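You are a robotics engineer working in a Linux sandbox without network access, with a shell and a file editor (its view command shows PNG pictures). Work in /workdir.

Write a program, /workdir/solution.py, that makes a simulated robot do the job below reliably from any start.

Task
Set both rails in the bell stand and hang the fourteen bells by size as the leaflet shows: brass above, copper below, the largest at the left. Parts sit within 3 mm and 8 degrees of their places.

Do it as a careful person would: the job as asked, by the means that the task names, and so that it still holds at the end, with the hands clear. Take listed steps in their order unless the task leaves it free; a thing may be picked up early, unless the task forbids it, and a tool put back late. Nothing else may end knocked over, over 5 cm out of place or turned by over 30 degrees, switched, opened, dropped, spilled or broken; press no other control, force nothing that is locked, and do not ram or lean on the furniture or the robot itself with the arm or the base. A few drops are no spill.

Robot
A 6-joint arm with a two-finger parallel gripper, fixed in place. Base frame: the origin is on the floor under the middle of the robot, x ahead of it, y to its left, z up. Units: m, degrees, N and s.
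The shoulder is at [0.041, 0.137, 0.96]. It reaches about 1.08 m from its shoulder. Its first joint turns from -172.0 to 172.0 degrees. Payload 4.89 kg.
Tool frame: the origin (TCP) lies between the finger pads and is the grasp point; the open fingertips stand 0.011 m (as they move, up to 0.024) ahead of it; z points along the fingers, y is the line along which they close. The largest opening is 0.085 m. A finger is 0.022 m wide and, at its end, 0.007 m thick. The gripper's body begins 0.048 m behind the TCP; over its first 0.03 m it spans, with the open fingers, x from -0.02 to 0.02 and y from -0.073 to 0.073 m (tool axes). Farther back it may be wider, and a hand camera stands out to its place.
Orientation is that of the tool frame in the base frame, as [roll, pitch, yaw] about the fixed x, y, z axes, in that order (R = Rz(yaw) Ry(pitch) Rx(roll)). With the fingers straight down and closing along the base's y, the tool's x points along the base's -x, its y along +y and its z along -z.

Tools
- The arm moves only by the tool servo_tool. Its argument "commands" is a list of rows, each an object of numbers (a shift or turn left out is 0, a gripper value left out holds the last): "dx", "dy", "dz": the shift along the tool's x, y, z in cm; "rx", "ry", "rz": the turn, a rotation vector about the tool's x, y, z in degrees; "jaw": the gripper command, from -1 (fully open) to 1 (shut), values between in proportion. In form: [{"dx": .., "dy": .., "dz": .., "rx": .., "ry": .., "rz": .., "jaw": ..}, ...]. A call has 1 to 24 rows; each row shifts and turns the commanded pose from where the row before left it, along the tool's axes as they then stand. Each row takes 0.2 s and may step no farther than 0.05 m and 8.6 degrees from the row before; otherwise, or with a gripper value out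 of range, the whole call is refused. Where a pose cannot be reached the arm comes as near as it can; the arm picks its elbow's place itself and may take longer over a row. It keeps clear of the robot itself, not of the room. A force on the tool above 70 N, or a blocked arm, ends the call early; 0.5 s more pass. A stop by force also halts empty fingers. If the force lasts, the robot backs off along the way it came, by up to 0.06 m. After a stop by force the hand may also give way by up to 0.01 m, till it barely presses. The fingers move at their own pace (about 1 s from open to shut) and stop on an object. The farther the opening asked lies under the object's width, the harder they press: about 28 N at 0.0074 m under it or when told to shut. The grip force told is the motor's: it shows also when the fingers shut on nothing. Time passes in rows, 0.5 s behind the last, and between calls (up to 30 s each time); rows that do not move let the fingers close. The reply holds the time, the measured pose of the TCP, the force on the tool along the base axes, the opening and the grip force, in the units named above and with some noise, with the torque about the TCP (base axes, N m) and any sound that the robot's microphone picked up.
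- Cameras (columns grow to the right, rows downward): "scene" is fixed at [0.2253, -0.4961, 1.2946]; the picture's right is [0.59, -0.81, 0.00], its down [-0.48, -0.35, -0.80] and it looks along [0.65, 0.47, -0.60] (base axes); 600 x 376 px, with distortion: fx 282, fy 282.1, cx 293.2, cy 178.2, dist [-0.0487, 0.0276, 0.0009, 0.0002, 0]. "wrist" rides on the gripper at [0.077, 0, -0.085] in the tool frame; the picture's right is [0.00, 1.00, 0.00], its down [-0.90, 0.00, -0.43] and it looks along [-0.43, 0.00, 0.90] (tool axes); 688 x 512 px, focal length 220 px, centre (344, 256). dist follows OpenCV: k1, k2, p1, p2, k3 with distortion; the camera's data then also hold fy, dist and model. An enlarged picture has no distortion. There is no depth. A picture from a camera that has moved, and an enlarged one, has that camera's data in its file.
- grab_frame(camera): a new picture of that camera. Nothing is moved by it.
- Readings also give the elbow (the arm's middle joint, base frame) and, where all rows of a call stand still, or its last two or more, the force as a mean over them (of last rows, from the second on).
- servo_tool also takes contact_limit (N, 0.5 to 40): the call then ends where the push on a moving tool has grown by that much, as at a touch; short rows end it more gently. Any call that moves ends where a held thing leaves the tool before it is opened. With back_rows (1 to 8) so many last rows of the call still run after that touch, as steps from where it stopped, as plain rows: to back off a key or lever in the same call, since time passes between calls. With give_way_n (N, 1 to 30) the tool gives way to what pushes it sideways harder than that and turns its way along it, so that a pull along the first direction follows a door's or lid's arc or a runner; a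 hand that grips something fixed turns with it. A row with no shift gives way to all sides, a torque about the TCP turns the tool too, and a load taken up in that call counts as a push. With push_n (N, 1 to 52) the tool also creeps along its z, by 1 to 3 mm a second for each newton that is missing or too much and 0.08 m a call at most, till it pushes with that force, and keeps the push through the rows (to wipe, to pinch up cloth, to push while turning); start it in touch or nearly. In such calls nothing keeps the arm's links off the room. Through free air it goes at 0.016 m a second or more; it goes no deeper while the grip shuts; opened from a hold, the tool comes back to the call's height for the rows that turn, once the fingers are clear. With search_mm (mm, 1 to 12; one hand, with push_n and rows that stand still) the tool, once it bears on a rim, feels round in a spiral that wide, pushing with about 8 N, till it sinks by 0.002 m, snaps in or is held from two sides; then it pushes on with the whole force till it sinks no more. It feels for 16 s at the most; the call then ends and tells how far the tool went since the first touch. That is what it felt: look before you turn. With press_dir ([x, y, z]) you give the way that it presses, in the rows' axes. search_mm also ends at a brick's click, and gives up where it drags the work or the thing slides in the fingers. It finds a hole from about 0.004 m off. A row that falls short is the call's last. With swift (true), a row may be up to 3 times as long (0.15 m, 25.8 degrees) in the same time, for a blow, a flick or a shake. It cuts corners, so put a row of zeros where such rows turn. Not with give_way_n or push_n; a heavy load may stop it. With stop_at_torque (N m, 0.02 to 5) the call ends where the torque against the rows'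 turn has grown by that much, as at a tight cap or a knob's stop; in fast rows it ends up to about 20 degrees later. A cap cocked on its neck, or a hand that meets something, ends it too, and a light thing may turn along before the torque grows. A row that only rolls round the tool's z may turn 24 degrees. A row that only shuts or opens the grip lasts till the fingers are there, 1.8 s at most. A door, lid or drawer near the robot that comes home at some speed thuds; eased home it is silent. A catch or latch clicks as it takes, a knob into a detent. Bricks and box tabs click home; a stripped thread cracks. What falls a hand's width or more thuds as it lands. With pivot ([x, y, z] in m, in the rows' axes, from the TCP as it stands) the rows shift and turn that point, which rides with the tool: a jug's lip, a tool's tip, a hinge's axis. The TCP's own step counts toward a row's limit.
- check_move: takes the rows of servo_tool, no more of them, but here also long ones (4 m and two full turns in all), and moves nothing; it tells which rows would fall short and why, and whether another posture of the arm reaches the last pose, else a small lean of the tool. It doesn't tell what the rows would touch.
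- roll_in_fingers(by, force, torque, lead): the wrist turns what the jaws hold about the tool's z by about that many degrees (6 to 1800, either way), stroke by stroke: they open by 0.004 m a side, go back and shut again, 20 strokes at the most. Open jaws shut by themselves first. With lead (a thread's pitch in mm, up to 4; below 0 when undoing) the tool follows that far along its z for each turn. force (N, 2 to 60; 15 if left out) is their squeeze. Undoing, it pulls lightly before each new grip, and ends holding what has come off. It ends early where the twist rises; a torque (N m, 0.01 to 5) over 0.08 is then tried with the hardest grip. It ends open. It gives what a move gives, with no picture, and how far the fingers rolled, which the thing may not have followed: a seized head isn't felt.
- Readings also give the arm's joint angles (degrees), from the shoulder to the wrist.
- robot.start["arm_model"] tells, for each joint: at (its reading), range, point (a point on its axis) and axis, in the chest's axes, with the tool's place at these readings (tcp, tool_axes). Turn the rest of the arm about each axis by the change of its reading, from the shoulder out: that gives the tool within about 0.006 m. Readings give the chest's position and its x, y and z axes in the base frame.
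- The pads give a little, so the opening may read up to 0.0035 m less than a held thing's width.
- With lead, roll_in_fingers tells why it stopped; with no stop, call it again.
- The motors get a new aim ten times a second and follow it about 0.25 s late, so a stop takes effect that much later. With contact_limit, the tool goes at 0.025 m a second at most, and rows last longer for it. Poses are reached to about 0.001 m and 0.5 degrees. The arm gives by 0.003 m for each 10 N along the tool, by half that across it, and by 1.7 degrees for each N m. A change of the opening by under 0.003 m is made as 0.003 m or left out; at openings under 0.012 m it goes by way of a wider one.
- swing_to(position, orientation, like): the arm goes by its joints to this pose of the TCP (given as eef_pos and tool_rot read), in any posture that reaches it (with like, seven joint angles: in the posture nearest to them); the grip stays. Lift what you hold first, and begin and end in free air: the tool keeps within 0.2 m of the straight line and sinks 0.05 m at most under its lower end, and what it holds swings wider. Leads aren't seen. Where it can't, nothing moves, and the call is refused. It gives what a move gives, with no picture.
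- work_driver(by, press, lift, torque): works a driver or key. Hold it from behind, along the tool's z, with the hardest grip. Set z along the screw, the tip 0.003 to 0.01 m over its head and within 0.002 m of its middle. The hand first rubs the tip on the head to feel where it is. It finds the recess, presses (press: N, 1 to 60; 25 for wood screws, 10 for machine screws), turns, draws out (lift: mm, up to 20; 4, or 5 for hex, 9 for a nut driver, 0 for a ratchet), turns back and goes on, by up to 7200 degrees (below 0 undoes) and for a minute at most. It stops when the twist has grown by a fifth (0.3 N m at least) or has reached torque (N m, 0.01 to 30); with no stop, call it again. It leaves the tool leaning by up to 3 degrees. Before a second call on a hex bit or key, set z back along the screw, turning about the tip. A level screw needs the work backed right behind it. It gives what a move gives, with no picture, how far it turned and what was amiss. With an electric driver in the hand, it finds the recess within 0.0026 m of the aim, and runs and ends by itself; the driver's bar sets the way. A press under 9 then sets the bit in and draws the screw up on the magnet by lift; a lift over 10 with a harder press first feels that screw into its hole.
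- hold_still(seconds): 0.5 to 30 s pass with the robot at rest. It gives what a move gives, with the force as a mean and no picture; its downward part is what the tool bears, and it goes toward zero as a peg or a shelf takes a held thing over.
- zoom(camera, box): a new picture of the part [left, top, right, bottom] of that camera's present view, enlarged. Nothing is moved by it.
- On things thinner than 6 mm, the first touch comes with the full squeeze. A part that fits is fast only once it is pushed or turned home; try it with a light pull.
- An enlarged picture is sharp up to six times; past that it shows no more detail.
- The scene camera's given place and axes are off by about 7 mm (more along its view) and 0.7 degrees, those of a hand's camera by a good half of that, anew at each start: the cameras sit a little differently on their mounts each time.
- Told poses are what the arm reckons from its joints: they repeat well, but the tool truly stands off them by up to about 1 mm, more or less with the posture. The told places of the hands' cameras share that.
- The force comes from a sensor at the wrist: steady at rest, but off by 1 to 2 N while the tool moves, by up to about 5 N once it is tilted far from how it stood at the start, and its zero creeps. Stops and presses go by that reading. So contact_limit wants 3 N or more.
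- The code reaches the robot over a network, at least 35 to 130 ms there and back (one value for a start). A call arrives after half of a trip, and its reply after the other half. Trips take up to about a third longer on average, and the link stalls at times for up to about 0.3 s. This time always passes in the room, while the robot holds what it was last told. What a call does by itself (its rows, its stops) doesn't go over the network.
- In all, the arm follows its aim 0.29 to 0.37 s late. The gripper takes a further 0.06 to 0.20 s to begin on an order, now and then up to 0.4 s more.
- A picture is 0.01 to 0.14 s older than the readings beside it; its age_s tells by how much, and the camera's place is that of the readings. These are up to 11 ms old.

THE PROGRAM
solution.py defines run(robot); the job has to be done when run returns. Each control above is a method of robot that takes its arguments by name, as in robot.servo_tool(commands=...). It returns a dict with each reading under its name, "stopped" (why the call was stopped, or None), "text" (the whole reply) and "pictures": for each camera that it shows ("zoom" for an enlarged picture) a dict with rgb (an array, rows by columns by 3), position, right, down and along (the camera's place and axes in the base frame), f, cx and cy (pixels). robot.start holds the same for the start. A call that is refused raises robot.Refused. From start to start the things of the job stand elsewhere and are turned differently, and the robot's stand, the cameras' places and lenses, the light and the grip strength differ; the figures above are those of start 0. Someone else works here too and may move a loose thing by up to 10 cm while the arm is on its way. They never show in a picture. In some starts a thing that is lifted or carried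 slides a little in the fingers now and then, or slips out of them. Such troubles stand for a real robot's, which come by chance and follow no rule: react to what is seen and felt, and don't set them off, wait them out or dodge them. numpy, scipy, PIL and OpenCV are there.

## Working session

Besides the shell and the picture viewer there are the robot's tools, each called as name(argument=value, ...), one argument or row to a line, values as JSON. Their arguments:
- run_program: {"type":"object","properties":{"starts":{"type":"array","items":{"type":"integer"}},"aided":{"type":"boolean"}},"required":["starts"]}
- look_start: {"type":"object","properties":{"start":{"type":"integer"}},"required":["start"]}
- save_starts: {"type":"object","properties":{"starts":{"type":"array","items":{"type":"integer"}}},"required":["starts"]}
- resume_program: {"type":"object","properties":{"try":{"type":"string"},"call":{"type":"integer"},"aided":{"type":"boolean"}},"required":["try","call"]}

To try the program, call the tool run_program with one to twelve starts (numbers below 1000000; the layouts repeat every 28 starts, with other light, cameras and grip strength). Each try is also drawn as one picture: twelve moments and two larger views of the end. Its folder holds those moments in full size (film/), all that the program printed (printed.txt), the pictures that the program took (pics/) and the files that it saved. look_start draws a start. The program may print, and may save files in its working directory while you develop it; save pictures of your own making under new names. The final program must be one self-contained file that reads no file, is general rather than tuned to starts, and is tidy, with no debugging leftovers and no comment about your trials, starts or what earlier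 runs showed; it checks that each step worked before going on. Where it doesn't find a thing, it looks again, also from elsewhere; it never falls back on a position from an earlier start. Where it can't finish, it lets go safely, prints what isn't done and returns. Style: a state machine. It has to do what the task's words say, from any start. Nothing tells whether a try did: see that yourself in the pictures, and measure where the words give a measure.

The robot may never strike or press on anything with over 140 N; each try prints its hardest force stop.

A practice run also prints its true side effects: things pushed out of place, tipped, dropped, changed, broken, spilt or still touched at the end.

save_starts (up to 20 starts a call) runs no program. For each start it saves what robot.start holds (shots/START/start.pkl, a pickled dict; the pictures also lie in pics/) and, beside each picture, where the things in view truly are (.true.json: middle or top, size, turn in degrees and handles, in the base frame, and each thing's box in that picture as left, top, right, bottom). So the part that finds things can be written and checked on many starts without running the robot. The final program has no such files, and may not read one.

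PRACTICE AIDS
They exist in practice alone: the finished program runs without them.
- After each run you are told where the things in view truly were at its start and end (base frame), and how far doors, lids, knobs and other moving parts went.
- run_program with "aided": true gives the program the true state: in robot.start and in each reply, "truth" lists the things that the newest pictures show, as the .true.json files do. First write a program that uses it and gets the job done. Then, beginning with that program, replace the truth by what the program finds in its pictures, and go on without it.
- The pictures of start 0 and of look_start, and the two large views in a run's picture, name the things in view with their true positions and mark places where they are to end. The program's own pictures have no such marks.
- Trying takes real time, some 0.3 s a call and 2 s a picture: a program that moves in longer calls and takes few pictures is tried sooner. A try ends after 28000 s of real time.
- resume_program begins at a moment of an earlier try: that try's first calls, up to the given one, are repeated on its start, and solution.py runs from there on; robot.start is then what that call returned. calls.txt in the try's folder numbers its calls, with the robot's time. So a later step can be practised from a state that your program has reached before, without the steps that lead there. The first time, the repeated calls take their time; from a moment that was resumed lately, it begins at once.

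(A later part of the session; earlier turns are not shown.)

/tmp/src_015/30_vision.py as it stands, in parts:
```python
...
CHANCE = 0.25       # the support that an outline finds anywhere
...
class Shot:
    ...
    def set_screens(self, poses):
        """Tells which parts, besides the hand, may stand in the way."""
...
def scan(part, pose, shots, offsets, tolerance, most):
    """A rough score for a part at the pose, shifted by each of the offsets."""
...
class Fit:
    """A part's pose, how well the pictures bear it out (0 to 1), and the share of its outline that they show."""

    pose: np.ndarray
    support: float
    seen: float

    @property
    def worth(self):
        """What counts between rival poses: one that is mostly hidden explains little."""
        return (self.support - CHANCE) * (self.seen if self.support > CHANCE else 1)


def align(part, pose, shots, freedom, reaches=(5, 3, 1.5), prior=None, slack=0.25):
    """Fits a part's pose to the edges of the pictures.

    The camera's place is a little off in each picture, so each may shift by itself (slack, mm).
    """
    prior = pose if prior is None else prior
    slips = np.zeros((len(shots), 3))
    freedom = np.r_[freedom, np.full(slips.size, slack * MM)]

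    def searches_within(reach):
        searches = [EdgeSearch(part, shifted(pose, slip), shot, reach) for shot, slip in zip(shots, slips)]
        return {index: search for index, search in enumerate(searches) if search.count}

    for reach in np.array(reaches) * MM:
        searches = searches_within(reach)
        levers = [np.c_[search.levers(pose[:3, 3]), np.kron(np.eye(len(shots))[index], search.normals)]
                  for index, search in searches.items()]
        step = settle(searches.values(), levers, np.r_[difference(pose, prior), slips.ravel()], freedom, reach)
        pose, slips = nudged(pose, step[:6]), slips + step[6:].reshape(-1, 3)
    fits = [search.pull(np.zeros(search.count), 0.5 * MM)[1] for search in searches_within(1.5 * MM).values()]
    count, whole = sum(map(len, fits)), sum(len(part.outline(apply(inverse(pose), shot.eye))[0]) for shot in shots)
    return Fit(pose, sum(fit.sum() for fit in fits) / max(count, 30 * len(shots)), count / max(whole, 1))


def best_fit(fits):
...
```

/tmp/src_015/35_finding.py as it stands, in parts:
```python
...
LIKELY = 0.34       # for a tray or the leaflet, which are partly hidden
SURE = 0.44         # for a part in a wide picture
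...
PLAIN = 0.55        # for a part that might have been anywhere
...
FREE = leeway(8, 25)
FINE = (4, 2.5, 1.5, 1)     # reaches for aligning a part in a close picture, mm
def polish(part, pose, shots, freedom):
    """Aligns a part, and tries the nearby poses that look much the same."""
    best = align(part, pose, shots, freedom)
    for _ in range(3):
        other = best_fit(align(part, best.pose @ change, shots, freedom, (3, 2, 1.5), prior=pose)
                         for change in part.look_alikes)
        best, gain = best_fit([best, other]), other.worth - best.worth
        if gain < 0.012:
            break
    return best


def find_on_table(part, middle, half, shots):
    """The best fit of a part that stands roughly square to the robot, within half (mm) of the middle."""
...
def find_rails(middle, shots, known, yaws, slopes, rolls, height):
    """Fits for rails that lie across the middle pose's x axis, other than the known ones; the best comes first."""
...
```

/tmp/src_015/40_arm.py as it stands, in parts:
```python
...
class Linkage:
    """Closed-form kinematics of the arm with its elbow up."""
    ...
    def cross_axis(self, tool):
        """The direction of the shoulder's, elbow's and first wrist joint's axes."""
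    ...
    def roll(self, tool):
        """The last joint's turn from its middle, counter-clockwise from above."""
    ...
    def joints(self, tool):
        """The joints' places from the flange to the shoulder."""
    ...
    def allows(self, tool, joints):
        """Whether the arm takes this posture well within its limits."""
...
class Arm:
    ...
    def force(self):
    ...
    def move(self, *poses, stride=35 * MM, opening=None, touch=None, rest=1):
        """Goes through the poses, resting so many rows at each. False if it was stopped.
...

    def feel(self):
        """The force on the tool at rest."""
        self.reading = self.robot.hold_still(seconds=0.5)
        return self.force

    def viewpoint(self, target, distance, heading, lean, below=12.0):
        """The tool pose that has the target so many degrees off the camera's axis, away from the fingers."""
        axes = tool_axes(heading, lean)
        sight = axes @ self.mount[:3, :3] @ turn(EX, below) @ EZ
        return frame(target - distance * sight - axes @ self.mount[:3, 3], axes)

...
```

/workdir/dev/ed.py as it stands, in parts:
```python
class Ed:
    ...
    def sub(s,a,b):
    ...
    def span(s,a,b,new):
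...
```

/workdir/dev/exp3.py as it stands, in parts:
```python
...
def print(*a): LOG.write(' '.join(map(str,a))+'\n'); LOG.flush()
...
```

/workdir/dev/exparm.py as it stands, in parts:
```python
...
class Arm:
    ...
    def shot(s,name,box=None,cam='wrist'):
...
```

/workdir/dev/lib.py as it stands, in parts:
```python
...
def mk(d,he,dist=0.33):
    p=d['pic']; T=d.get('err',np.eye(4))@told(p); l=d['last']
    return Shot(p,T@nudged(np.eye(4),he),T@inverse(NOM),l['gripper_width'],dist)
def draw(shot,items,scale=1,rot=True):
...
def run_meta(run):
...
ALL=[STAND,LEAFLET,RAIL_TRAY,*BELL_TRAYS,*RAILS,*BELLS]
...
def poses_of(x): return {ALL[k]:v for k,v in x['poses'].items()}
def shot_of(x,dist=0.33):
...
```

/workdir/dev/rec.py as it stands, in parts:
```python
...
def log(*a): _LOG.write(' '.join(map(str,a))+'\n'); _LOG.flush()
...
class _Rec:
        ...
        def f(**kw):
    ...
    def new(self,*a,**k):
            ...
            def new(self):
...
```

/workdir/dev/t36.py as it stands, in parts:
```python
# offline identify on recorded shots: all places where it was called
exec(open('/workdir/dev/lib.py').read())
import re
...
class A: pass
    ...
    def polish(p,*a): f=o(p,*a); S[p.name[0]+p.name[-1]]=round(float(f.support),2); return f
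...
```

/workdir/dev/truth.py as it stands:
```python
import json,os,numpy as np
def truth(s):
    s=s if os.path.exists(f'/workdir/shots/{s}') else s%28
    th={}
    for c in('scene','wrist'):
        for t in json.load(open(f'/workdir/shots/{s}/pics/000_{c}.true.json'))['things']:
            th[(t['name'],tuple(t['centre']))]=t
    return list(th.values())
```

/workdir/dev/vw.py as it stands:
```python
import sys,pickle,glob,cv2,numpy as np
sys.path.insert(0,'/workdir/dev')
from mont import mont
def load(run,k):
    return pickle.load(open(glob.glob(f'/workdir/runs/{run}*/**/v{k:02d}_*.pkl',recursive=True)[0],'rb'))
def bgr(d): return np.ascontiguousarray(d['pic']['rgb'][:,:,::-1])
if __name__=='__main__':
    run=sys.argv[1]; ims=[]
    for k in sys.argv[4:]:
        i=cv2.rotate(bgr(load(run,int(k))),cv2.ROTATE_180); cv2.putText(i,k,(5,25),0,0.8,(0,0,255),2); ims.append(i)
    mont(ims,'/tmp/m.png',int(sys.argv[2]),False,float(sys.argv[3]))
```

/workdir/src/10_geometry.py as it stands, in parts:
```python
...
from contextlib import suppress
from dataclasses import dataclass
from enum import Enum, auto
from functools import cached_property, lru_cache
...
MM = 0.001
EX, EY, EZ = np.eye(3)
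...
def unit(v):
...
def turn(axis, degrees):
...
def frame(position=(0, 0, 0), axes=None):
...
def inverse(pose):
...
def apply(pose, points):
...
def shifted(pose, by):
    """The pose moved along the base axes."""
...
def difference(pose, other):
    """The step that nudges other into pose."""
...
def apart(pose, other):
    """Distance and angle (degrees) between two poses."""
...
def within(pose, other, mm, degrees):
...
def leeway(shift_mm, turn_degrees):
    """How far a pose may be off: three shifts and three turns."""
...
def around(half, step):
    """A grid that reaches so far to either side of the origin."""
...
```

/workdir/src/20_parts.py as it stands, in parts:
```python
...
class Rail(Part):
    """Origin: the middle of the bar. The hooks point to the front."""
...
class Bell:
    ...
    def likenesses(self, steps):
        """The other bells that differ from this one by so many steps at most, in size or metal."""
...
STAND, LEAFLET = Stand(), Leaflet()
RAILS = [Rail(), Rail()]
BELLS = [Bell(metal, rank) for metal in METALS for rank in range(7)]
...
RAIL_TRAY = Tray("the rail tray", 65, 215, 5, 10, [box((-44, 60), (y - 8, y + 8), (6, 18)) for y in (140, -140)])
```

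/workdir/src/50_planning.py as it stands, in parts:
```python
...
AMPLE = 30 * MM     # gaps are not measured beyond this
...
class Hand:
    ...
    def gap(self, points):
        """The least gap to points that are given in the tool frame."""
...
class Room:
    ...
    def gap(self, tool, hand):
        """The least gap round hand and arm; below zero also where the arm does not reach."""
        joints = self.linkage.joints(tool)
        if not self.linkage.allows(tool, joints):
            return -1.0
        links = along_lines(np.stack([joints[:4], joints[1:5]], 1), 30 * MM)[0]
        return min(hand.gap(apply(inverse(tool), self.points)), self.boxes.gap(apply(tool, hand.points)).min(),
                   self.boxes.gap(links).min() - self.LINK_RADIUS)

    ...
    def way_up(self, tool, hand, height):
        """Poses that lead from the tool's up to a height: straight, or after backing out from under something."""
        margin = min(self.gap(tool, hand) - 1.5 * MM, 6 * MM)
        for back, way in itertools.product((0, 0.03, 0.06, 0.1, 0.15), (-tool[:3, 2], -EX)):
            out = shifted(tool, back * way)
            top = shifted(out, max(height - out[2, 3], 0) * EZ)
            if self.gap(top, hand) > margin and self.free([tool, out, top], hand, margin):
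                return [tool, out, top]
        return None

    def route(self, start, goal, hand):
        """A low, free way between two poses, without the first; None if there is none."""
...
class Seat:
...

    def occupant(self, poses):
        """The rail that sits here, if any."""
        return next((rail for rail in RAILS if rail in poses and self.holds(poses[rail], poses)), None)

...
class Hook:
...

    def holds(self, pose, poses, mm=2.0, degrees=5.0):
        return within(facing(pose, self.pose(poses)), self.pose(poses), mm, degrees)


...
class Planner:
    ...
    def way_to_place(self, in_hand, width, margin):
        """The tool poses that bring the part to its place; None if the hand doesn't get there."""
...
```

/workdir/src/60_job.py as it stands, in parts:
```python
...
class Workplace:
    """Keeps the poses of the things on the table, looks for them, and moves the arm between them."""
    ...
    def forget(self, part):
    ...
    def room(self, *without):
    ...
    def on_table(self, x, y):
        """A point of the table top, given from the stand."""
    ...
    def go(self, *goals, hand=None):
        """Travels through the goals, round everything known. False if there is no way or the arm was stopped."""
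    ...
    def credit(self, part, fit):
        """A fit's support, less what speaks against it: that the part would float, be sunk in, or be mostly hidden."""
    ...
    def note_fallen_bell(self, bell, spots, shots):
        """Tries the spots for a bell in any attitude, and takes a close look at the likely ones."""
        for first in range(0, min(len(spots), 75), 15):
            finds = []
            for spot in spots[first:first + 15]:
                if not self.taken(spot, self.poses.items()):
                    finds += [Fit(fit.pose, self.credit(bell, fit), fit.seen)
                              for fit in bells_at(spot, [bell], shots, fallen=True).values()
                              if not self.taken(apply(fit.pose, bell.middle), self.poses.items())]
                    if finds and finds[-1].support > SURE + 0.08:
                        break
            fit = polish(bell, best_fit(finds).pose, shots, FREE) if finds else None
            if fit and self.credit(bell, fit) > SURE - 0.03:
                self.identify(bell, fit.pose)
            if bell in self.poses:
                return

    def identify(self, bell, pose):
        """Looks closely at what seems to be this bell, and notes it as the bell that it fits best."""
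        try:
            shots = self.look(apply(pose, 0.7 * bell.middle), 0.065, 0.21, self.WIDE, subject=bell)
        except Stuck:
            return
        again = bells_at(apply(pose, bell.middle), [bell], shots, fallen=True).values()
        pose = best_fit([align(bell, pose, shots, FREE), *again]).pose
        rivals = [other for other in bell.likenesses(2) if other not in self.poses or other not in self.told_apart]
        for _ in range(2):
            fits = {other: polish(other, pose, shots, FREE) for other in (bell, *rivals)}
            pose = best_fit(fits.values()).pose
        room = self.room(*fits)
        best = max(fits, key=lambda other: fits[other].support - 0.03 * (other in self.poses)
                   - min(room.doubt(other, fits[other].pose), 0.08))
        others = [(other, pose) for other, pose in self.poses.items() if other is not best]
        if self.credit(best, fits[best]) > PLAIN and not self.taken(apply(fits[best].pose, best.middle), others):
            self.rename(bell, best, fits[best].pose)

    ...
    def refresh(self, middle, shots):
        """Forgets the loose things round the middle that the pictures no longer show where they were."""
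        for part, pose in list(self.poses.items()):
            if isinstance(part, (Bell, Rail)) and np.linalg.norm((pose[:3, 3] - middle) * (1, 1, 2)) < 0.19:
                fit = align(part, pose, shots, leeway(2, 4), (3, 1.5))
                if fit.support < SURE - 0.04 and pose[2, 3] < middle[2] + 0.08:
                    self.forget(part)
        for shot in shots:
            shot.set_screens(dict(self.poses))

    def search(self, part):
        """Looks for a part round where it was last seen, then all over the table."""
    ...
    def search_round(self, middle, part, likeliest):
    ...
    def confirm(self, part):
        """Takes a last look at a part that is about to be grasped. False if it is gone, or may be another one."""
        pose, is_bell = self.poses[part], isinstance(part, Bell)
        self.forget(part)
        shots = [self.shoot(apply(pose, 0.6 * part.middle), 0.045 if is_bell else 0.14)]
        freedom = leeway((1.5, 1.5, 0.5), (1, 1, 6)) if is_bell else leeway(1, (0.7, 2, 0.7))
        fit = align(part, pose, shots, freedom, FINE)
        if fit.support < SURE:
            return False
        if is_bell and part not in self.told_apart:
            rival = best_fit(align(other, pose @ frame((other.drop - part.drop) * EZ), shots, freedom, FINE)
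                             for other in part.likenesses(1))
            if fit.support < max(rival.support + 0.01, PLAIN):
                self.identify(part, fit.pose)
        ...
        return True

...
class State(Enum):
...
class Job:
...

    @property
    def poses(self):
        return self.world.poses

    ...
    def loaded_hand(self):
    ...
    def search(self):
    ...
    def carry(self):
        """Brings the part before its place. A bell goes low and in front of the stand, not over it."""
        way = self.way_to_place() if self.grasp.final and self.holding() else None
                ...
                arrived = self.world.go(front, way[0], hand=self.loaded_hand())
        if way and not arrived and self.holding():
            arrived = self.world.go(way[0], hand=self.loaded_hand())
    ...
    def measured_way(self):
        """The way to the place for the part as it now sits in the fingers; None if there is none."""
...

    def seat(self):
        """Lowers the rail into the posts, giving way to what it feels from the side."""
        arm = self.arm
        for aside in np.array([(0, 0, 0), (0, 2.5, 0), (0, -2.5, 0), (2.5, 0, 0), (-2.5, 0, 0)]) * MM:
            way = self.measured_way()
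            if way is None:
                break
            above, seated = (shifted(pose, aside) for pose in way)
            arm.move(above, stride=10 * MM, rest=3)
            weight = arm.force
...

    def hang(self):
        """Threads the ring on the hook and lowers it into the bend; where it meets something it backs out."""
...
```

View /tmp/v.png

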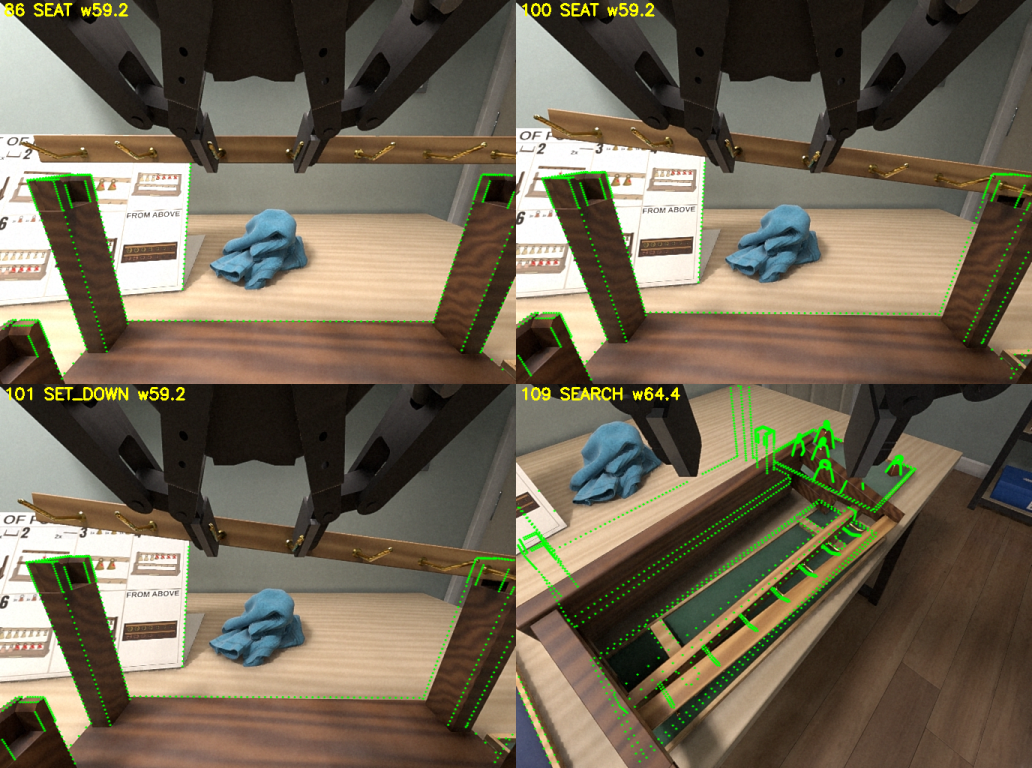

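```bash
cd /workdir; cat > dev/seats.py <<'E'
import sys,re,glob
for r in sys.argv[1:]:
  for d in sorted(glob.glob(f'/workdir/runs/{r}*')):
    L=open(d+'/log.txt').read().splitlines(); out=[]
    for i,l in enumerate(L):
        if l.strip().startswith('grasp'): g=l
        if l.startswith('SEAT'):
            j=i+1
            while L[j].startswith(' '): j+=1
            B=L[i+1:j]; w=float(re.search(r' w (\S+)/',g)[1]); lean=re.search(r'\| (\S+) (\S+)',g)[2]
            ok=next((x for x in L[j:j+8] if 'checked' in x),'')
            out.append('%s%s %s T%d %s'%('H' if w>40 else 'B',lean if w>40 else '',re.search(r'sup 0(\S+)',B[0])[1],sum('force on' in b for b in B),'' if 'True' in ok else 'FAIL'))
    print(d.split('/')[-1].replace('_start',':'),' | '.join(out))
E
python dev/seats.py 015 016
```

```text
015:11 B .70 T0  | B .67 T0 
015:12 B .66 T0  | H-20 .65 T1 
015:15 B .68 T1  | B .67 T1 
015:16 B .75 T0  | B .72 T0 
015:17 B .63 T0  | B .61 T0 
015:19 B .71 T1  | B .65 T0 
015:20 B .69 T0  | H-20 .56 T0 
015:22 B .56 T1  | H-20 .63 T0 
015:26 B .70 T0  | B .70 T4 
015:27 B .72 T0  | B .72 T0 
015:34 B .69 T2  | H-20 .63 T0 
015:37 B .70 T0  | B .73 T2 
016:0 B .70 T0  | H-20 .64 T1 
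016:1 H-50 .51 T5 FAIL
016:10 
016:2 B .75 T0  | H-50 .64 T3 
016:21 B .74 T0  | H-20 .61 T1 
016:23 H-20 .61 T0  | H-20 .61 T1 
016:24 H-20 .69 T1  | H-20 .71 T1 
016:25 
016:3 B .73 T0  | H0 .68 T1 
016:5 H-50 .58 T0  | H-20 .64 T0 
016:6 H-40 .53 T1  | H-20 .65 T2 
016:9 H-40 .51 T3  | H-20 .62 T1 
```

```bash
cd /workdir; export OMP_NUM_THREADS=1; cat > dev/t37.py <<'E'
# seats: heights of the touches over the seated pose; the in-hand fit against the grasp
exec(open('/workdir/dev/lib.py').read())
import re
for r in sys.argv[1:]:
  for d in sorted(glob.glob(f'/workdir/runs/{r}*')):
    m=run_meta(d); L=open(d+'/log.txt').read()
    T=[(int(c),eval(p),eval(f)) for c,p,f in re.findall(r'\[call (\d+) t \S+ stopped in row \d+: the force.*?(\[.*?\]) (\[.*?\])',L)]
    for i,x in enumerate(m):
        if x['tag']=='SEAT' and m[i-1]['tag']!='SEAT':
            n=m[i+1]; P=poses_of(x); up=x['last']['eef_pos'][2]>0.93; seat=P[STAND]@STAND.seat('brass' if up else 'copper'); tool=seat@inverse(n['in_hand'])
            tt=[t for t in T if x['call']<t[0]<n['call']]
            if tt: print(d.split('/')[-1].replace('_start',':'),'up' if up else 'lo','H' if x['last']['gripper_width']>0.04 else 'B',(difference(tool@n['in_hand'],tool@x['in_hand'])[:3]*1000).round(1),' '.join('%.0f%s'%((t[1][2]-tool[2,3])*1000,t[2][:2]) for t in tt).replace(', ',','))
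E
python dev/t37.py 015 016
```

```text
015:12 up H [ 0.2 -0.5 -0.1] 0[-0.7,-0.3]
015:15 lo B [ 0.1  0.1 -0.2] 3[0.4,-0.2]
015:15 up B [ 0.3 -0.7 -0.4] 23[0.3,-0.6]
015:19 lo B [-0.  -0.4 -0. ] 0[0.5,0.0]
015:22 lo B [ 0.2 -0.3 -1.6] 1[-0.5,0.8]
015:26 up B [ 0.4 -0.2 -0.4] 12[0.7,0.9] 12[0.3,0.7] 11[0.0,1.3] 11[-0.4,0.8]
015:34 lo B [ 0.3  0.3 -0.7] 18[-0.3,-0.1] 6[0.0,0.2]
015:37 up B [ 0.3 -0.4 -0.3] 20[-0.8,0.4] 11[-0.7,0.3]
016:0 lo H [ 0.1 -0.3 -1. ] -1[-1.5,0.0]
016:1 up H [0.8 0.7 0.7] 25[-1.5,0.8] 21[-0.7,0.2] 20[-1.1,0.4] 19[-1.3,0.3] 16[-1.6,0.1]
016:2 lo H [ 0.2 -0.3 -0.8] 20[2.6,0.3] 19[2.2,0.2] -1[-0.3,0.1]
016:21 lo H [ 0.2 -0.   0. ] 0[1.3,0.6]
016:23 lo H [-0.1 -0.   0.3] 1[-0.4,-0.7]
016:24 up H [-0.1  0.3  0.2] 13[-0.3,0.6]
016:24 lo H [-0.2 -0.1  0.5] 17[3.2,0.8]
016:3 lo H [-0.  -0.4 -0.1] -2[-0.2,-0.1]
016:6 up H [ 0.1 -0.3 -0.5] 18[-2.1,2.0]
016:6 lo H [-0.  -0.1  0.4] 14[-1.5,0.2] -0[-1.6,0.2]
016:9 up H [0.3 0.2 0.5] 24[2.9,-0.9] 22[0.8,-0.4] 1[0.1,-0.3]
016:9 lo H [-0.4 -0.2  0.2] 17[0.8,-0.1]
```

```bash
cd /workdir; export OMP_NUM_THREADS=1; cat > solution.py <<'E'
def run(robot):
    w=robot.start['gripper_width']+0.0055
    robot.servo_tool(commands=[{'jaw':1-2*w/0.085},{'dx':0.0},{'dx':0.0}])
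    robot.servo_tool(commands=[{'dz':-1.0}]*4)
    raise RuntimeError('experiment only')
E
python - <<'E'
exec(open('/workdir/dev/lib.py').read())
L=Linkage(pickle.load(open(f'/workdir/shots/10/start.pkl','rb')))
T=frame((0.7629,0.0012,1.0006),Rotation.from_euler('xyz',(-180,-38,179),degrees=True).as_matrix()); j=L.joints(T)
print(L.spans,np.linalg.norm(j[3]-L.base),L.cross_axis(T)@T[:3,2],L.roll(T),L.base)
E
python dev/brief.py 016_start10 | sed -n 35,50p | grep -v "no route" | cut -c1-130;  python dev/brief.py 016_start25 | sed -n 17,36p| cut -c1-130; grep -c "no route.*-1.0 0" runs/01[56]*/log.txt | grep -v :0
```

```text
[0.18658295428205787, 0.8069595413987892] 0.816407861189367 -0.08717874592110515 6.431205739679408 [ 0.0601 -0.0001  0.9599]
STUCK PICK there is no way to grasp a rail
SEARCH a rail call 154 t 404.1 real 976 cpu 285
searched a rail (0.7439 -0.0280 0.7523 | -179 65 179)
grasp cost 4.8 final False w 59.2/58.6 (-0.0140 0.0280 -0.0020 | 0 -90 0) CARRY
SET_DOWN a rail call 166 t 460.3 real 1047 cpu 304
[call 171 t 470.5 row 17: TOUCH [0.5958, 0.0104, 0.7872] [0.7, -0.2, -1.6] 0.0592 ]
SEARCH a rail call 173 t 474.0 real 1062 cpu 304
searched a rail (0.6164 -0.0190 0.7693 | -0 1 -2)
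grasp cost 1.0 final True w 16.0/15.8 (0.0000 -0.0280 -0.0020 | 0 0 90) CARRY
[call 186 t 499.9 None thud [0.7902, -0.0363, 0.9967] [0.6, -0.1, 0.0] 0.0244 ]
DROP a rail [-54. -36. 256.]
SEARCH a rail call 188 t 502.9 real 1088 cpu 309
searched a rail (0.7439 -0.0171 0.7605 | -178 16 173)
SET_DOWN a rail call 200 t 538.1 real 1143 cpu 324
searched a rail (0.8321 0.0463 0.7525 | -180 19 177)
grasp cost 4.2 final False w 16.0/15.8 (0.0000 -0.0280 -0.0020 | 180 0 -90) CARRY
SET_DOWN a rail call 92 t 233.1 real 489 cpu 94
[call 97 t 240.9 row 14: TOUCH [0.6974, 0.0246, 0.7843] [0.0, 4.1, -1.0] 0.016 ]
grasp cost 4.2 final False w 16.0/15.8 (0.0000 -0.0280 -0.0020 | 180 0 -90) CHOOSE
SEARCH a rail call 102 t 250.9 real 507 cpu 95
searched a rail False
STUCK SEARCH a rail was not found
SEARCH a rail call 158 t 571.0 real 1611 cpu 636
searched a rail False
STUCK SEARCH a rail was not found
SEARCH a rail call 214 t 921.3 real 2477 cpu 1179
searched a rail False
STUCK SEARCH a rail was not found
SEARCH a rail call 270 t 1273.4 real 3320 cpu 1699
searched a rail False
STUCK SEARCH a rail was not found
END ['the rail for the brass bells', 'the rail for the copper bells'] calls 327 real 4148 cpu 2234
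   sup min/med: find_stand 0.67/0.67 confirm 0.17/0.74
runs/016_start10/log.txt:4
```

resume_program(
  try="016_start1",
  call=88,
)

```text
start 1: the program crashed; ended at 295 s after 2 calls; force stops 0; side effects: none; picture: runs/017_start1/film.png
truly, at the start (base frame, m): bell stand middle [0.799, -0.024, 0.845], turned -91.0 degrees; hook rail middle [0.557, -0.011, 0.769], turned -93.0 degrees; hook rail middle [0.617, -0.014, 0.769], turned -93.0 degrees; brass cone bell middle [0.711, 0.426, 0.779], turned 46.0 degrees; brass cone bell middle [0.599, 0.313, 0.778], turned -89.0 degrees; brass cone bell middle [0.791, 0.417, 0.776], turned -89.0 degrees; brass cone bell middle [0.674, 0.327, 0.774], turned 7.0 degrees; brass cone bell middle [0.738, 0.361, 0.772], turned -89.0 degrees; brass cone bell middle [0.762, 0.282, 0.77], turned -135.0 degrees; brass cone bell middle [0.58, 0.424, 0.768], turned -126.0 degrees; copper cow bell middle [0.76, -0.421, 0.779], turned 149.0 degrees; copper cow bell middle [0.607, -0.3, 0.777], turned 92.0 degrees; copper cow bell middle [0.669, -0.285, 0.775], turned 12.0 degrees; copper cow bell middle [0.73, -0.362, 0.773], turned -90.0 degrees; copper cow bell middle [0.785, -0.346, 0.771], turned 113.0 degrees; copper cow bell middle [0.573, -0.421, 0.769], turned -123.0 degrees
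truly, at the end (base frame, m): bell stand middle [0.799, -0.024, 0.845], turned -91.0 degrees; hook rail middle [0.557, -0.011, 0.769], turned -93.0 degrees; hook rail middle [0.832, -0.025, 0.936], turned -91.0 degrees; brass cone bell middle [0.711, 0.426, 0.779], turned 46.0 degrees; brass cone bell middle [0.599, 0.313, 0.778], turned -89.0 degrees; brass cone bell middle [0.791, 0.417, 0.776], turned -89.0 degrees; brass cone bell middle [0.674, 0.327, 0.774], turned 7.0 degrees; brass cone bell middle [0.738, 0.361, 0.772], turned -89.0 degrees; brass cone bell middle [0.762, 0.282, 0.77], turned -135.0 degrees; brass cone bell middle [0.58, 0.424, 0.768], turned -126.0 degrees; copper cow bell middle [0.76, -0.421, 0.779], turned 149.0 degrees; copper cow bell middle [0.607, -0.3, 0.777], turned 92.0 degrees; copper cow bell middle [0.669, -0.285, 0.775], turned 12.0 degrees; copper cow bell middle [0.73, -0.362, 0.773], turned -90.0 degrees; copper cow bell middle [0.785, -0.346, 0.771], turned 113.0 degrees; copper cow bell middle [0.573, -0.421, 0.769], turned -123.0 degrees
Traceback (most recent call last):
  File "solution.py", line 5, in run
    raise RuntimeError('experiment only')
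RuntimeError: experiment only
```

```bash
cd /workdir; export OMP_NUM_THREADS=1
PYTHONPATH=dev python - <<'E'
from ed import Ed
with Ed('src/60_job.py') as e:
    e.span("    def seat(self):","    def hang(self):",'''    def seat(self):
        """Lowers the rail into the posts until they bear it. Once let go, it settles in their slots."""
        way = self.measured_way()
        if way is None or not self.arm.move(way[0], stride=10 * MM, rest=3):
            return State.SET_DOWN
        self.arm.move(shifted(way[1], -1 * MM * EZ), stride=2.5 * MM, touch=5)
        return State.RELEASE

''')
    e.span('''        """Brings the part before its place. A bell''',"""        if way and not arrived""",'''        """Brings the part before its place, low and from the front, not over the stand."""
        way = self.way_to_place() if self.grasp.final and self.holding() else None
        arrived = False
        if way and not within(self.arm.pose, way[0], 100, 180):
            before = apply(inverse(self.poses[STAND]), (way[0] @ self.in_hand)[:3, 3])
            front = shifted(way[0], self.poses[STAND][:3, :3] @ (self.place.front(before) - before))
            if self.world.room().gap(front, self.loaded_hand()) > 12 * MM:
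                arrived = self.world.go(front, way[0], hand=self.loaded_hand())
''')
with Ed('src/50_planning.py') as e:
    e.sub("""    def occupant(self, poses):""",'''    def front(self, before):
        """The point from which the part comes to a point before its place, both given from the stand."""
        return before - 50 * MM * EX

    def occupant(self, poses):''')
    e.sub("""    def holds(self, pose, poses, mm=2.0""",'''    def front(self, before):
        return np.array([-0.17, before[1], self.bell.drop + 0.034])

    def holds(self, pose, poses, mm=2.0''')
    e.sub("""        if not self.linkage.allows(tool, joints):
            return -1.0
""","")
    e.sub("self.boxes.gap(links).min() - self.LINK_RADIUS)","self.boxes.gap(links).min() - self.LINK_RADIUS, AMPLE if self.linkage.allows(tool, joints) else 0)")
    e.sub("below zero also where the arm does not reach","there is none where the arm does not reach")
    e.sub("if self.gap(top, hand) > margin and","if self.gap(top, hand) > 10 * MM and")
with Ed('src/40_arm.py') as e:
    e.span("    def feel(self):","    def viewpoint","")
    e.span("""    @property
    def force(self):""","""    @property
    def holding""","")
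E
dev/build.sh final; python dev/t25.py 016_start25:103 016_start10:330; python dev/show.py 016_start25 104 106 108; cp /tmp/v.png /tmp/v1.png; python - <<'E'
exec(open('/workdir/dev/lib.py').read())
import re
c=int(re.findall(r'SEARCH a rail call (\d+)',open('/workdir/runs/016_start10/log.txt').read())[-1]); print(c)
os.system(f'python dev/show.py 016_start10 {c+2} {c+4} {c+6} {c+3} {c+5} {c+7}; python dev/t25.py 016_start10:{c+1}')
a,b=cv2.imread('/tmp/v1.png'),cv2.imread('/tmp/v.png'); cv2.imwrite('/tmp/v.png',np.r_[a,b[:a.shape[0]]])
E
```

```text
1884 solution.py
016_start25 103 68s [([0.751, 0.05, 0.764], 24), ([0.717, 0.056, 0.784], 90)]
   none [(0.74, 0.85, [0.717, 0.748], -91), (0.74, 0.85, [0.717, 0.748], -91), (0.74, 0.85, [0.717, 0.748], -91), (0.64, 0.43, [1.002, 0.748], -141)]
016_start10 330 73s [([0.605, -0.018, 0.783], 66), ([0.654, -0.017, 0.784], 90)]
   none [(0.7, 0.36, [0.913, 0.747], -135), (0.66, 0.64, [0.653, 0.751], -91), (0.66, 0.33, [0.913, 0.747], -135), (0.62, 0.46, [0.641, 0.74], -101)]
016_start10 320 59s [([0.605, -0.018, 0.783], 66), ([0.654, -0.017, 0.784], 90)]
   none [(0.65, 0.6, [0.653, 0.782], 84), (0.55, 0.2, [0.796, 0.737], -151), (0.54, 0.99, [0.619, 0.754], -115), (0.53, 1.0, [0.617, 0.758], -115)]
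319
```

View /tmp/v.png

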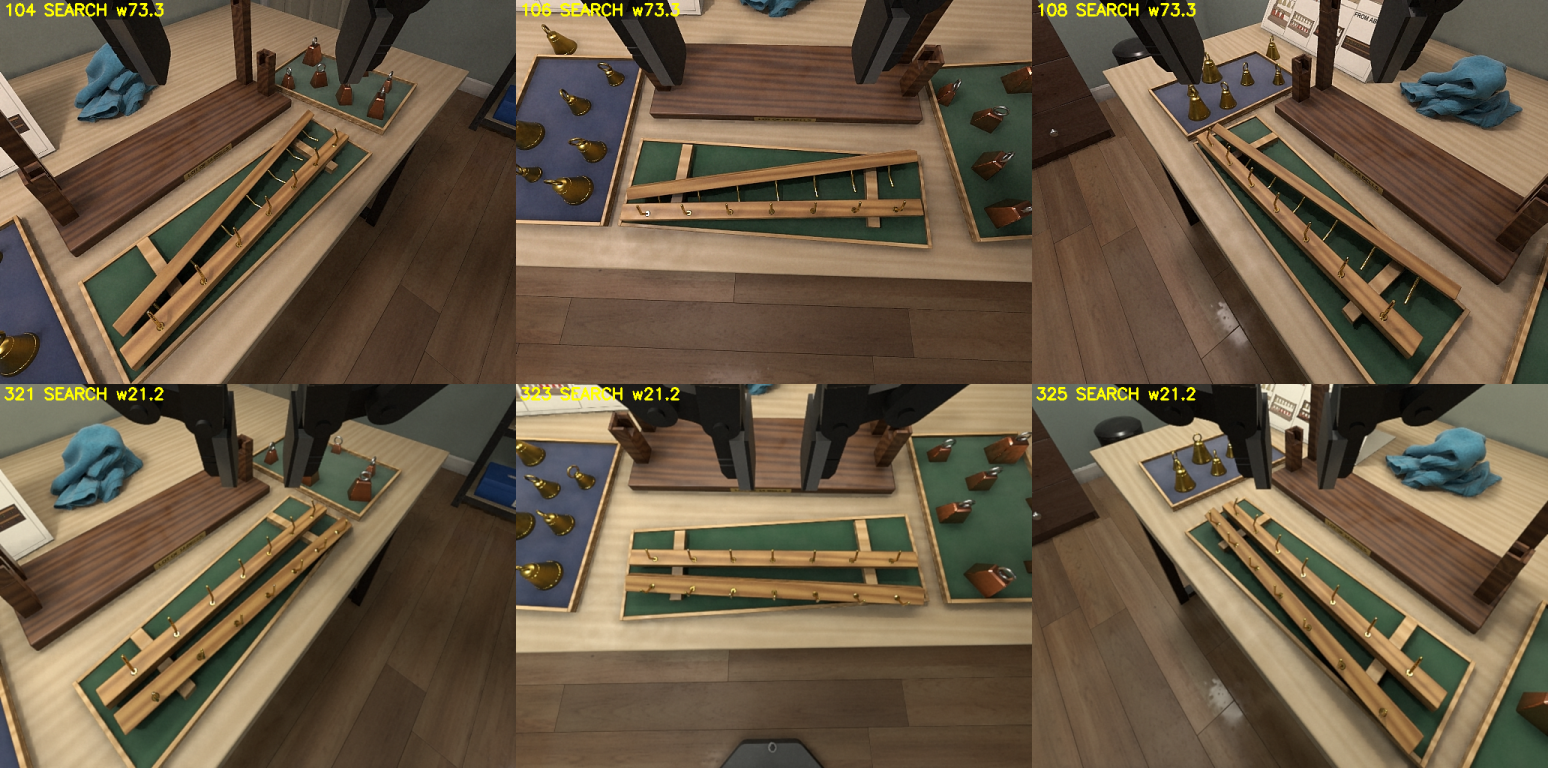

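```bash
cd /workdir; export OMP_NUM_THREADS=1
PYTHONPATH=dev python - <<'E'
from ed import Ed
with Ed('src/30_vision.py') as e:
    e.span('''    """A part's pose, how well the pictures''',"def align(",'''    """A part's pose, and how well the pictures bear it out."""

    pose: np.ndarray
    support: float      # 0 to 1
    count: int          # of the outline's points that are in view
    seen: float         # their share of the whole outline

    @property
    def worth(self):
        """What counts between rival poses: one that is mostly hidden explains little."""
        return (self.support - CHANCE) * (self.count if self.support > CHANCE else 1)


''')
    e.sub("max(count, 30 * len(shots)), count / max(whole, 1))","max(count, 30 * len(shots)), count, count / max(whole, 1))")
with Ed('src/35_finding.py') as e:
    e.sub("if gain < 0.012:","if gain < 0.012 * best.count:")
with Ed('src/10_geometry.py') as e:
    e.sub("import dataclass\n","import dataclass, replace\n")
with Ed('src/60_job.py') as e:
    e.sub("Fit(fit.pose, self.credit(bell, fit), fit.seen)","replace(fit, support=self.credit(bell, fit))")
    e.span('''        """Forgets the loose things round''',"        for shot in shots:\n            shot.set_screens",'''        """Forgets the things round the middle that are no longer where they were, and follows shifted trays."""
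        near = {part: pose for part, pose in self.poses.items()
                if np.linalg.norm((pose[:3, 3] - middle) * (1, 1, 2)) < 0.19 and pose[2, 3] < middle[2] + 0.08}
        for part, pose in near.items():
            stayed = align(part, pose, shots, leeway(1, 0.3 if part not in BELLS else 4), (3, 1.5))
            if isinstance(part, Tray):
                fit = find_on_table(part, pose[:3, 3], (60, 60), shots)
                if fit.support > max(stayed.support + 0.05, LIKELY):
                    self.poses[part] = fit.pose
            elif part in (*RAILS, *BELLS) and stayed.support < (SURE - 0.04 if part in BELLS else PLAIN):
                self.forget(part)
''')
    e.sub("""            rival = best_fit(align(other, pose @ frame((other.drop - part.drop) * EZ), shots, freedom, FINE)
                             for other in part.likenesses(1))
            if fit.support < max(rival.support + 0.01, PLAIN):""","""            rival = max(align(other, pose @ frame((other.drop - part.drop) * EZ), shots, freedom, FINE).support
                        for other in part.likenesses(1))
            if fit.support < max(rival + 0.04, PLAIN):""")
    e.sub("pose = best_fit(fits.values()).pose","pose = max(fits.values(), key=lambda fit: fit.support).pose")
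E
cat > dev/t38.py <<'E'
# offline: the first round of every recorded rail search, against the truth
exec(open('/workdir/dev/lib.py').read())
import re
cv2.setNumThreads(1)
from multiprocessing import Pool
class A: pass
def one(j):
    d,c=j; st=int(d.split('start')[1])%28; m=[x for x in run_meta(d) if x['call']>c and x['tag']=='SEARCH'][:3]; shots=[shot_of(x,0.38) for x in m]
    a=A(); a.linkage=Linkage(pickle.load(open(f'/workdir/shots/{st}/start.pkl','rb'))); w=Workplace(a); w.poses=poses_of(m[0]); part=ALL[m[0]['part']]
    T=[t for t in m[-1]['truth'] if t['name']=='hook rail']; old=w.poses[RAIL_TRAY]
    s=shots[1]; mid=s.eye+0.38*unit(s.camera[:3,:3]@np.r_[(s.size/2-s.centre)/s.f,1]); mid[2]=0.74
    w.look=lambda *a,**k:shots; t=time.process_time(); w.search_round(mid,part,mid); out=[]
    for r in RAILS:
        if r in w.poses and T:
            P=w.poses[r]; cc=apply(P,[-.0175,0,0]); tt=min(T,key=lambda t:np.linalg.norm(t['centre']-cc)); out.append(np.linalg.norm(tt['centre']-cc)*1000)
        else: out.append(99)
    mv=apart(old,w.poses[RAIL_TRAY])
    return max(out)>4,'%s:%d err %s tray %.0fmm %.0fdeg %.0fs'%(d.split('/')[-1],c,np.round(out),mv[0]*1000,mv[1],time.process_time()-t),[(t['centre'],t['tilt']) for t in T],mv[1]>1 or mv[0]>.003
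J=[]
for a in sys.argv[1:]:
    if ':' in a: J.append(('/workdir/runs/'+a.split(':')[0],int(a.split(':')[1]))); continue
    for d in sorted(glob.glob(f'/workdir/runs/{a}*')):
        m=run_meta(d); seen=set()
        for c in map(int,re.findall(r'SEARCH a rail call (\d+)',open(d+'/log.txt').read())):
            x=[x for x in m if x['call']>c][1]; key=str([(np.round(t['centre'],2).tolist(),t['tilt']//5) for t in x['truth'] if t['name']=='hook rail'])
            if key not in seen: seen.add(key); J.append((d,c))
print(len(J),flush=True); n=0
for bad,s,T,mv in Pool(2).imap(one,J):
    n+=mv
    if bad or len(J)<8: print(s,T if bad else '',flush=True)
print('done; tray moved',n)
E
dev/build.sh final; timeout 570 python dev/t38.py 016
```

```text
1890 solution.py
47
016_start1:107 err [99 99] tray 0mm 0deg 75s [([0.548, -0.01, 0.778], 3), ([0.525, -0.011, 0.777], 108)]
016_start1:179 err [ 2. 10.] tray 12mm 1deg 20s [([0.543, -0.01, 0.772], 1), ([0.578, 0.005, 0.777], 109)]
016_start1:209 err [ 4. 99.] tray 12mm 1deg 68s [([0.853, -0.025, 0.751], 180), ([0.588, 0.005, 0.77], 112)]
016_start10:127 err [ 2. 99.] tray 0mm 0deg 65s [([0.743, -0.026, 0.766], 90), ([0.653, -0.017, 0.784], 90)]
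016_start10:148 err [33.  2.] tray 0mm 0deg 47s [([0.752, -0.027, 0.768], 118), ([0.653, -0.017, 0.784], 90)]
016_start10:207 err [99.  3.] tray 0mm 0deg 58s [([0.605, -0.018, 0.783], 66), ([0.654, -0.017, 0.784], 90)]
016_start2:47 err [4. 4.] tray 0mm 0deg 4s [([0.567, -0.089, 0.769], 0), ([0.708, -0.09, 0.771], 0)]
016_start2:96 err [5. 4.] tray 0mm 0deg 5s [([0.676, -0.093, 0.756], 13), ([0.824, -0.102, 0.936], 0)]
016_start2:111 err [99.  4.] tray 0mm 0deg 63s [([0.71, -0.095, 0.768], 118), ([0.824, -0.102, 0.936], 0)]
016_start2:142 err [3. 4.] tray 0mm 0deg 7s [([0.613, -0.088, 0.784], 90), ([0.824, -0.102, 0.936], 0)]
done; tray moved 6
```

```bash
cd /workdir; export OMP_NUM_THREADS=1; cat > dev/t39.py <<'E'
exec(open('/workdir/dev/lib.py').read())
class A: pass
for a in sys.argv[1:]:
    d,c,k=a.split(':'); c=int(c); st=int(d.split('start')[1])%28; m=[x for x in run_meta(d) if x['call']>c and x['tag']=='SEARCH'][:3]; shots=[shot_of(x,0.38) for x in m]
    o=A(); o.linkage=Linkage(pickle.load(open(f'/workdir/shots/{st}/start.pkl','rb'))); w=Workplace(o); w.poses=poses_of(m[0])
    t=[t for t in m[-1]['truth'] if t['name']=='hook rail'][int(k)]; rail=Rail()
    old=align(RAIL_TRAY,w.poses[RAIL_TRAY],shots,leeway(1,0.3),(3,1.5)); new=find_on_table(RAIL_TRAY,old.pose[:3,3],(60,60),shots)
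    print(a,'tray %.2f -> %.2f'%(old.support,new.support),(difference(new.pose,old.pose)*[1000,1000,1000,57,57,57]).round(1))
    for r in RAILS:
        if r in w.poses and np.linalg.norm(apply(w.poses[r],[-.0175,0,0])-t['centre'])<0.03: del w.poses[r]
    for s in shots: s.set_screens(w.poses)
    for sg in(1,-1):
        R=turn(EZ,t['yaw']+90)@turn(EY,sg*t['tilt']); P=frame(t['centre']+R@[.0175,0,0],R); f=align(rail,P,shots,FREE)
        if f.support>0.45:
            g=polish(rail,P,shots,FREE); sc=scan(rail.bare,f.pose,shots,around(3,3),3,60).max(); sc0=scan(rail.bare,frame(f.pose[:3,3],turn(EZ,t['yaw']+90)),shots,around(3,3),3,60).max()
            print('   sup %.2f n %d seen %.2f credit %.2f gap %.1f'%(f.support,f.count,f.seen,w.credit(rail,f),w.room().boxes.gap(apply(f.pose,rail.skin)).min()*1000),'polished %.2f n %d'%(g.support,g.count),np.round(apart(g.pose,f.pose),3),'scan %.2f %.2f'%(sc,sc0))
E
python dev/t39.py 016_start10:127:1 016_start10:148:0 016_start10:207:0 016_start2:111:0
```

```text
016_start10:127:1 tray 0.56 -> 0.56 [ 0.  -0.1 -0.2  0.  -0.   0. ]
   sup 0.56 n 822 seen 0.90 credit 0.56 gap -1.7 polished 0.56 n 822 [0. 0.] scan 0.79 0.59
016_start10:148:0 tray 0.53 -> 0.51 [ 5.   0.1 -0.3  0.   0.1  0.1]
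   sup 0.65 n 490 seen 0.54 credit 0.65 gap -1.0 polished 0.65 n 490 [0.   0.01] scan 0.67 0.61
016_start10:207:0 tray 0.54 -> 0.53 [ 0.2 -0.1 -0.3  0.1 -0.1  0. ]
   sup 0.51 n 914 seen 1.00 credit 0.51 gap -0.9 polished 0.51 n 914 [0.    0.029] scan 0.81 0.65
016_start2:111:0 tray 0.59 -> 0.59 [ 0.   0.  -0.1  0.   0.1  0. ]
   sup 0.56 n 907 seen 1.00 credit 0.56 gap 0.1 polished 0.56 n 907 [0.    0.821] scan 0.70 0.65
```

```bash
cd /workdir; export OMP_NUM_THREADS=1; cat > dev/t40.py <<'E'
exec(open('/workdir/dev/lib.py').read())
cv2.setNumThreads(1)
from multiprocessing import Pool
class A: pass
H=Rail(); H.edges=(np.zeros((0,3)),np.zeros((0,3)))
def one(a):
    d,c=a.split(':'); c=int(c); st=int(d.split('start')[1])%28; m=[x for x in run_meta(d) if x['call']>c and x['tag']=='SEARCH'][:3]; shots=[shot_of(x,0.38) for x in m]
    o=A(); o.linkage=Linkage(pickle.load(open(f'/workdir/shots/{st}/start.pkl','rb'))); w=Workplace(o); w.poses={p:P for p,P in poses_of(m[0]).items() if p not in RAILS or P[2,3]>0.82}
    for s in shots: s.set_screens(w.poses)
    T=[t for t in m[-1]['truth'] if t['name']=='hook rail']; F=[]
    global polish
    old=polish
    def polish(*a): f=old(*a); F.append(f); return f
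    for sw in ((np.arange(-15,16),[0],range(-30,31,15),40),(np.arange(-12,13),[0],range(0,360,15),230)):
        find_rails(frame(w.on_table(-0.1,0),w.poses[STAND][:3,:3]),shots,[P for p,P in w.poses.items() if p in RAILS],*sw)
    polish=old; out=set()
    for f in F:
        if f.support>0.42:
            e=min(np.linalg.norm(t['centre']-apply(f.pose,[-.0175,0,0])) for t in T); h=align(H,f.pose,shots,leeway(0.3,0.1),(1.5,))
            out.add((bool(e<0.006),round(float(w.credit(H,f)),2),round(float(h.support),2),h.count//20*20,round(e*100)))
    return out
R=[x for r in Pool(2).map(one,sys.argv[1:],1) for x in r]
print('true',sorted((x[1:4] for x in R if x[0]),key=lambda x:x[1])[:12]); print('false',sorted((x[1:] for x in R if not x[0] and x[1]>0.42),key=lambda x:-x[1])[:12])
print('false by credit',sorted((x[1:] for x in R if not x[0]),key=lambda x:-x[0])[:8])
E
timeout 570 python dev/t40.py 016_start10:127 016_start10:148 016_start10:207 016_start2:111 016_start25:102 016_start25:47 016_start10:47 016_start10:100 016_start10:188 016_start1:47 016_start2:96 016_start2:142 016_start9:47 016_start23:47 016_start5:47 016_start6:47
```

```text
true [(0.46, 0.35, 500), (0.36, 0.36, 520), (0.46, 0.37, 460), (0.46, 0.39, 460), (0.48, 0.42, 480), (0.35, 0.49, 460), (0.56, 0.5, 520), (0.56, 0.56, 480), (0.56, 0.57, 480), (0.61, 0.57, 500), (0.57, 0.57, 460), (0.59, 0.57, 520)]
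false [(0.57, 0.62, 460, 6), (0.43, 0.47, 420, 2), (0.43, 0.39, 180, 6), (0.55, 0.0, 0, 3), (0.49, 0.0, 0, 22), (0.45, 0.0, 0, 10)]
false by credit [(0.57, 0.62, 460, 6), (0.55, 0.0, 0, 3), (0.49, 0.0, 0, 22), (0.45, 0.0, 0, 10), (0.43, 0.39, 180, 6), (0.43, 0.47, 420, 2), (0.41, 0.0, 0, 2), (0.33, 0.0, 0, 13)]
```

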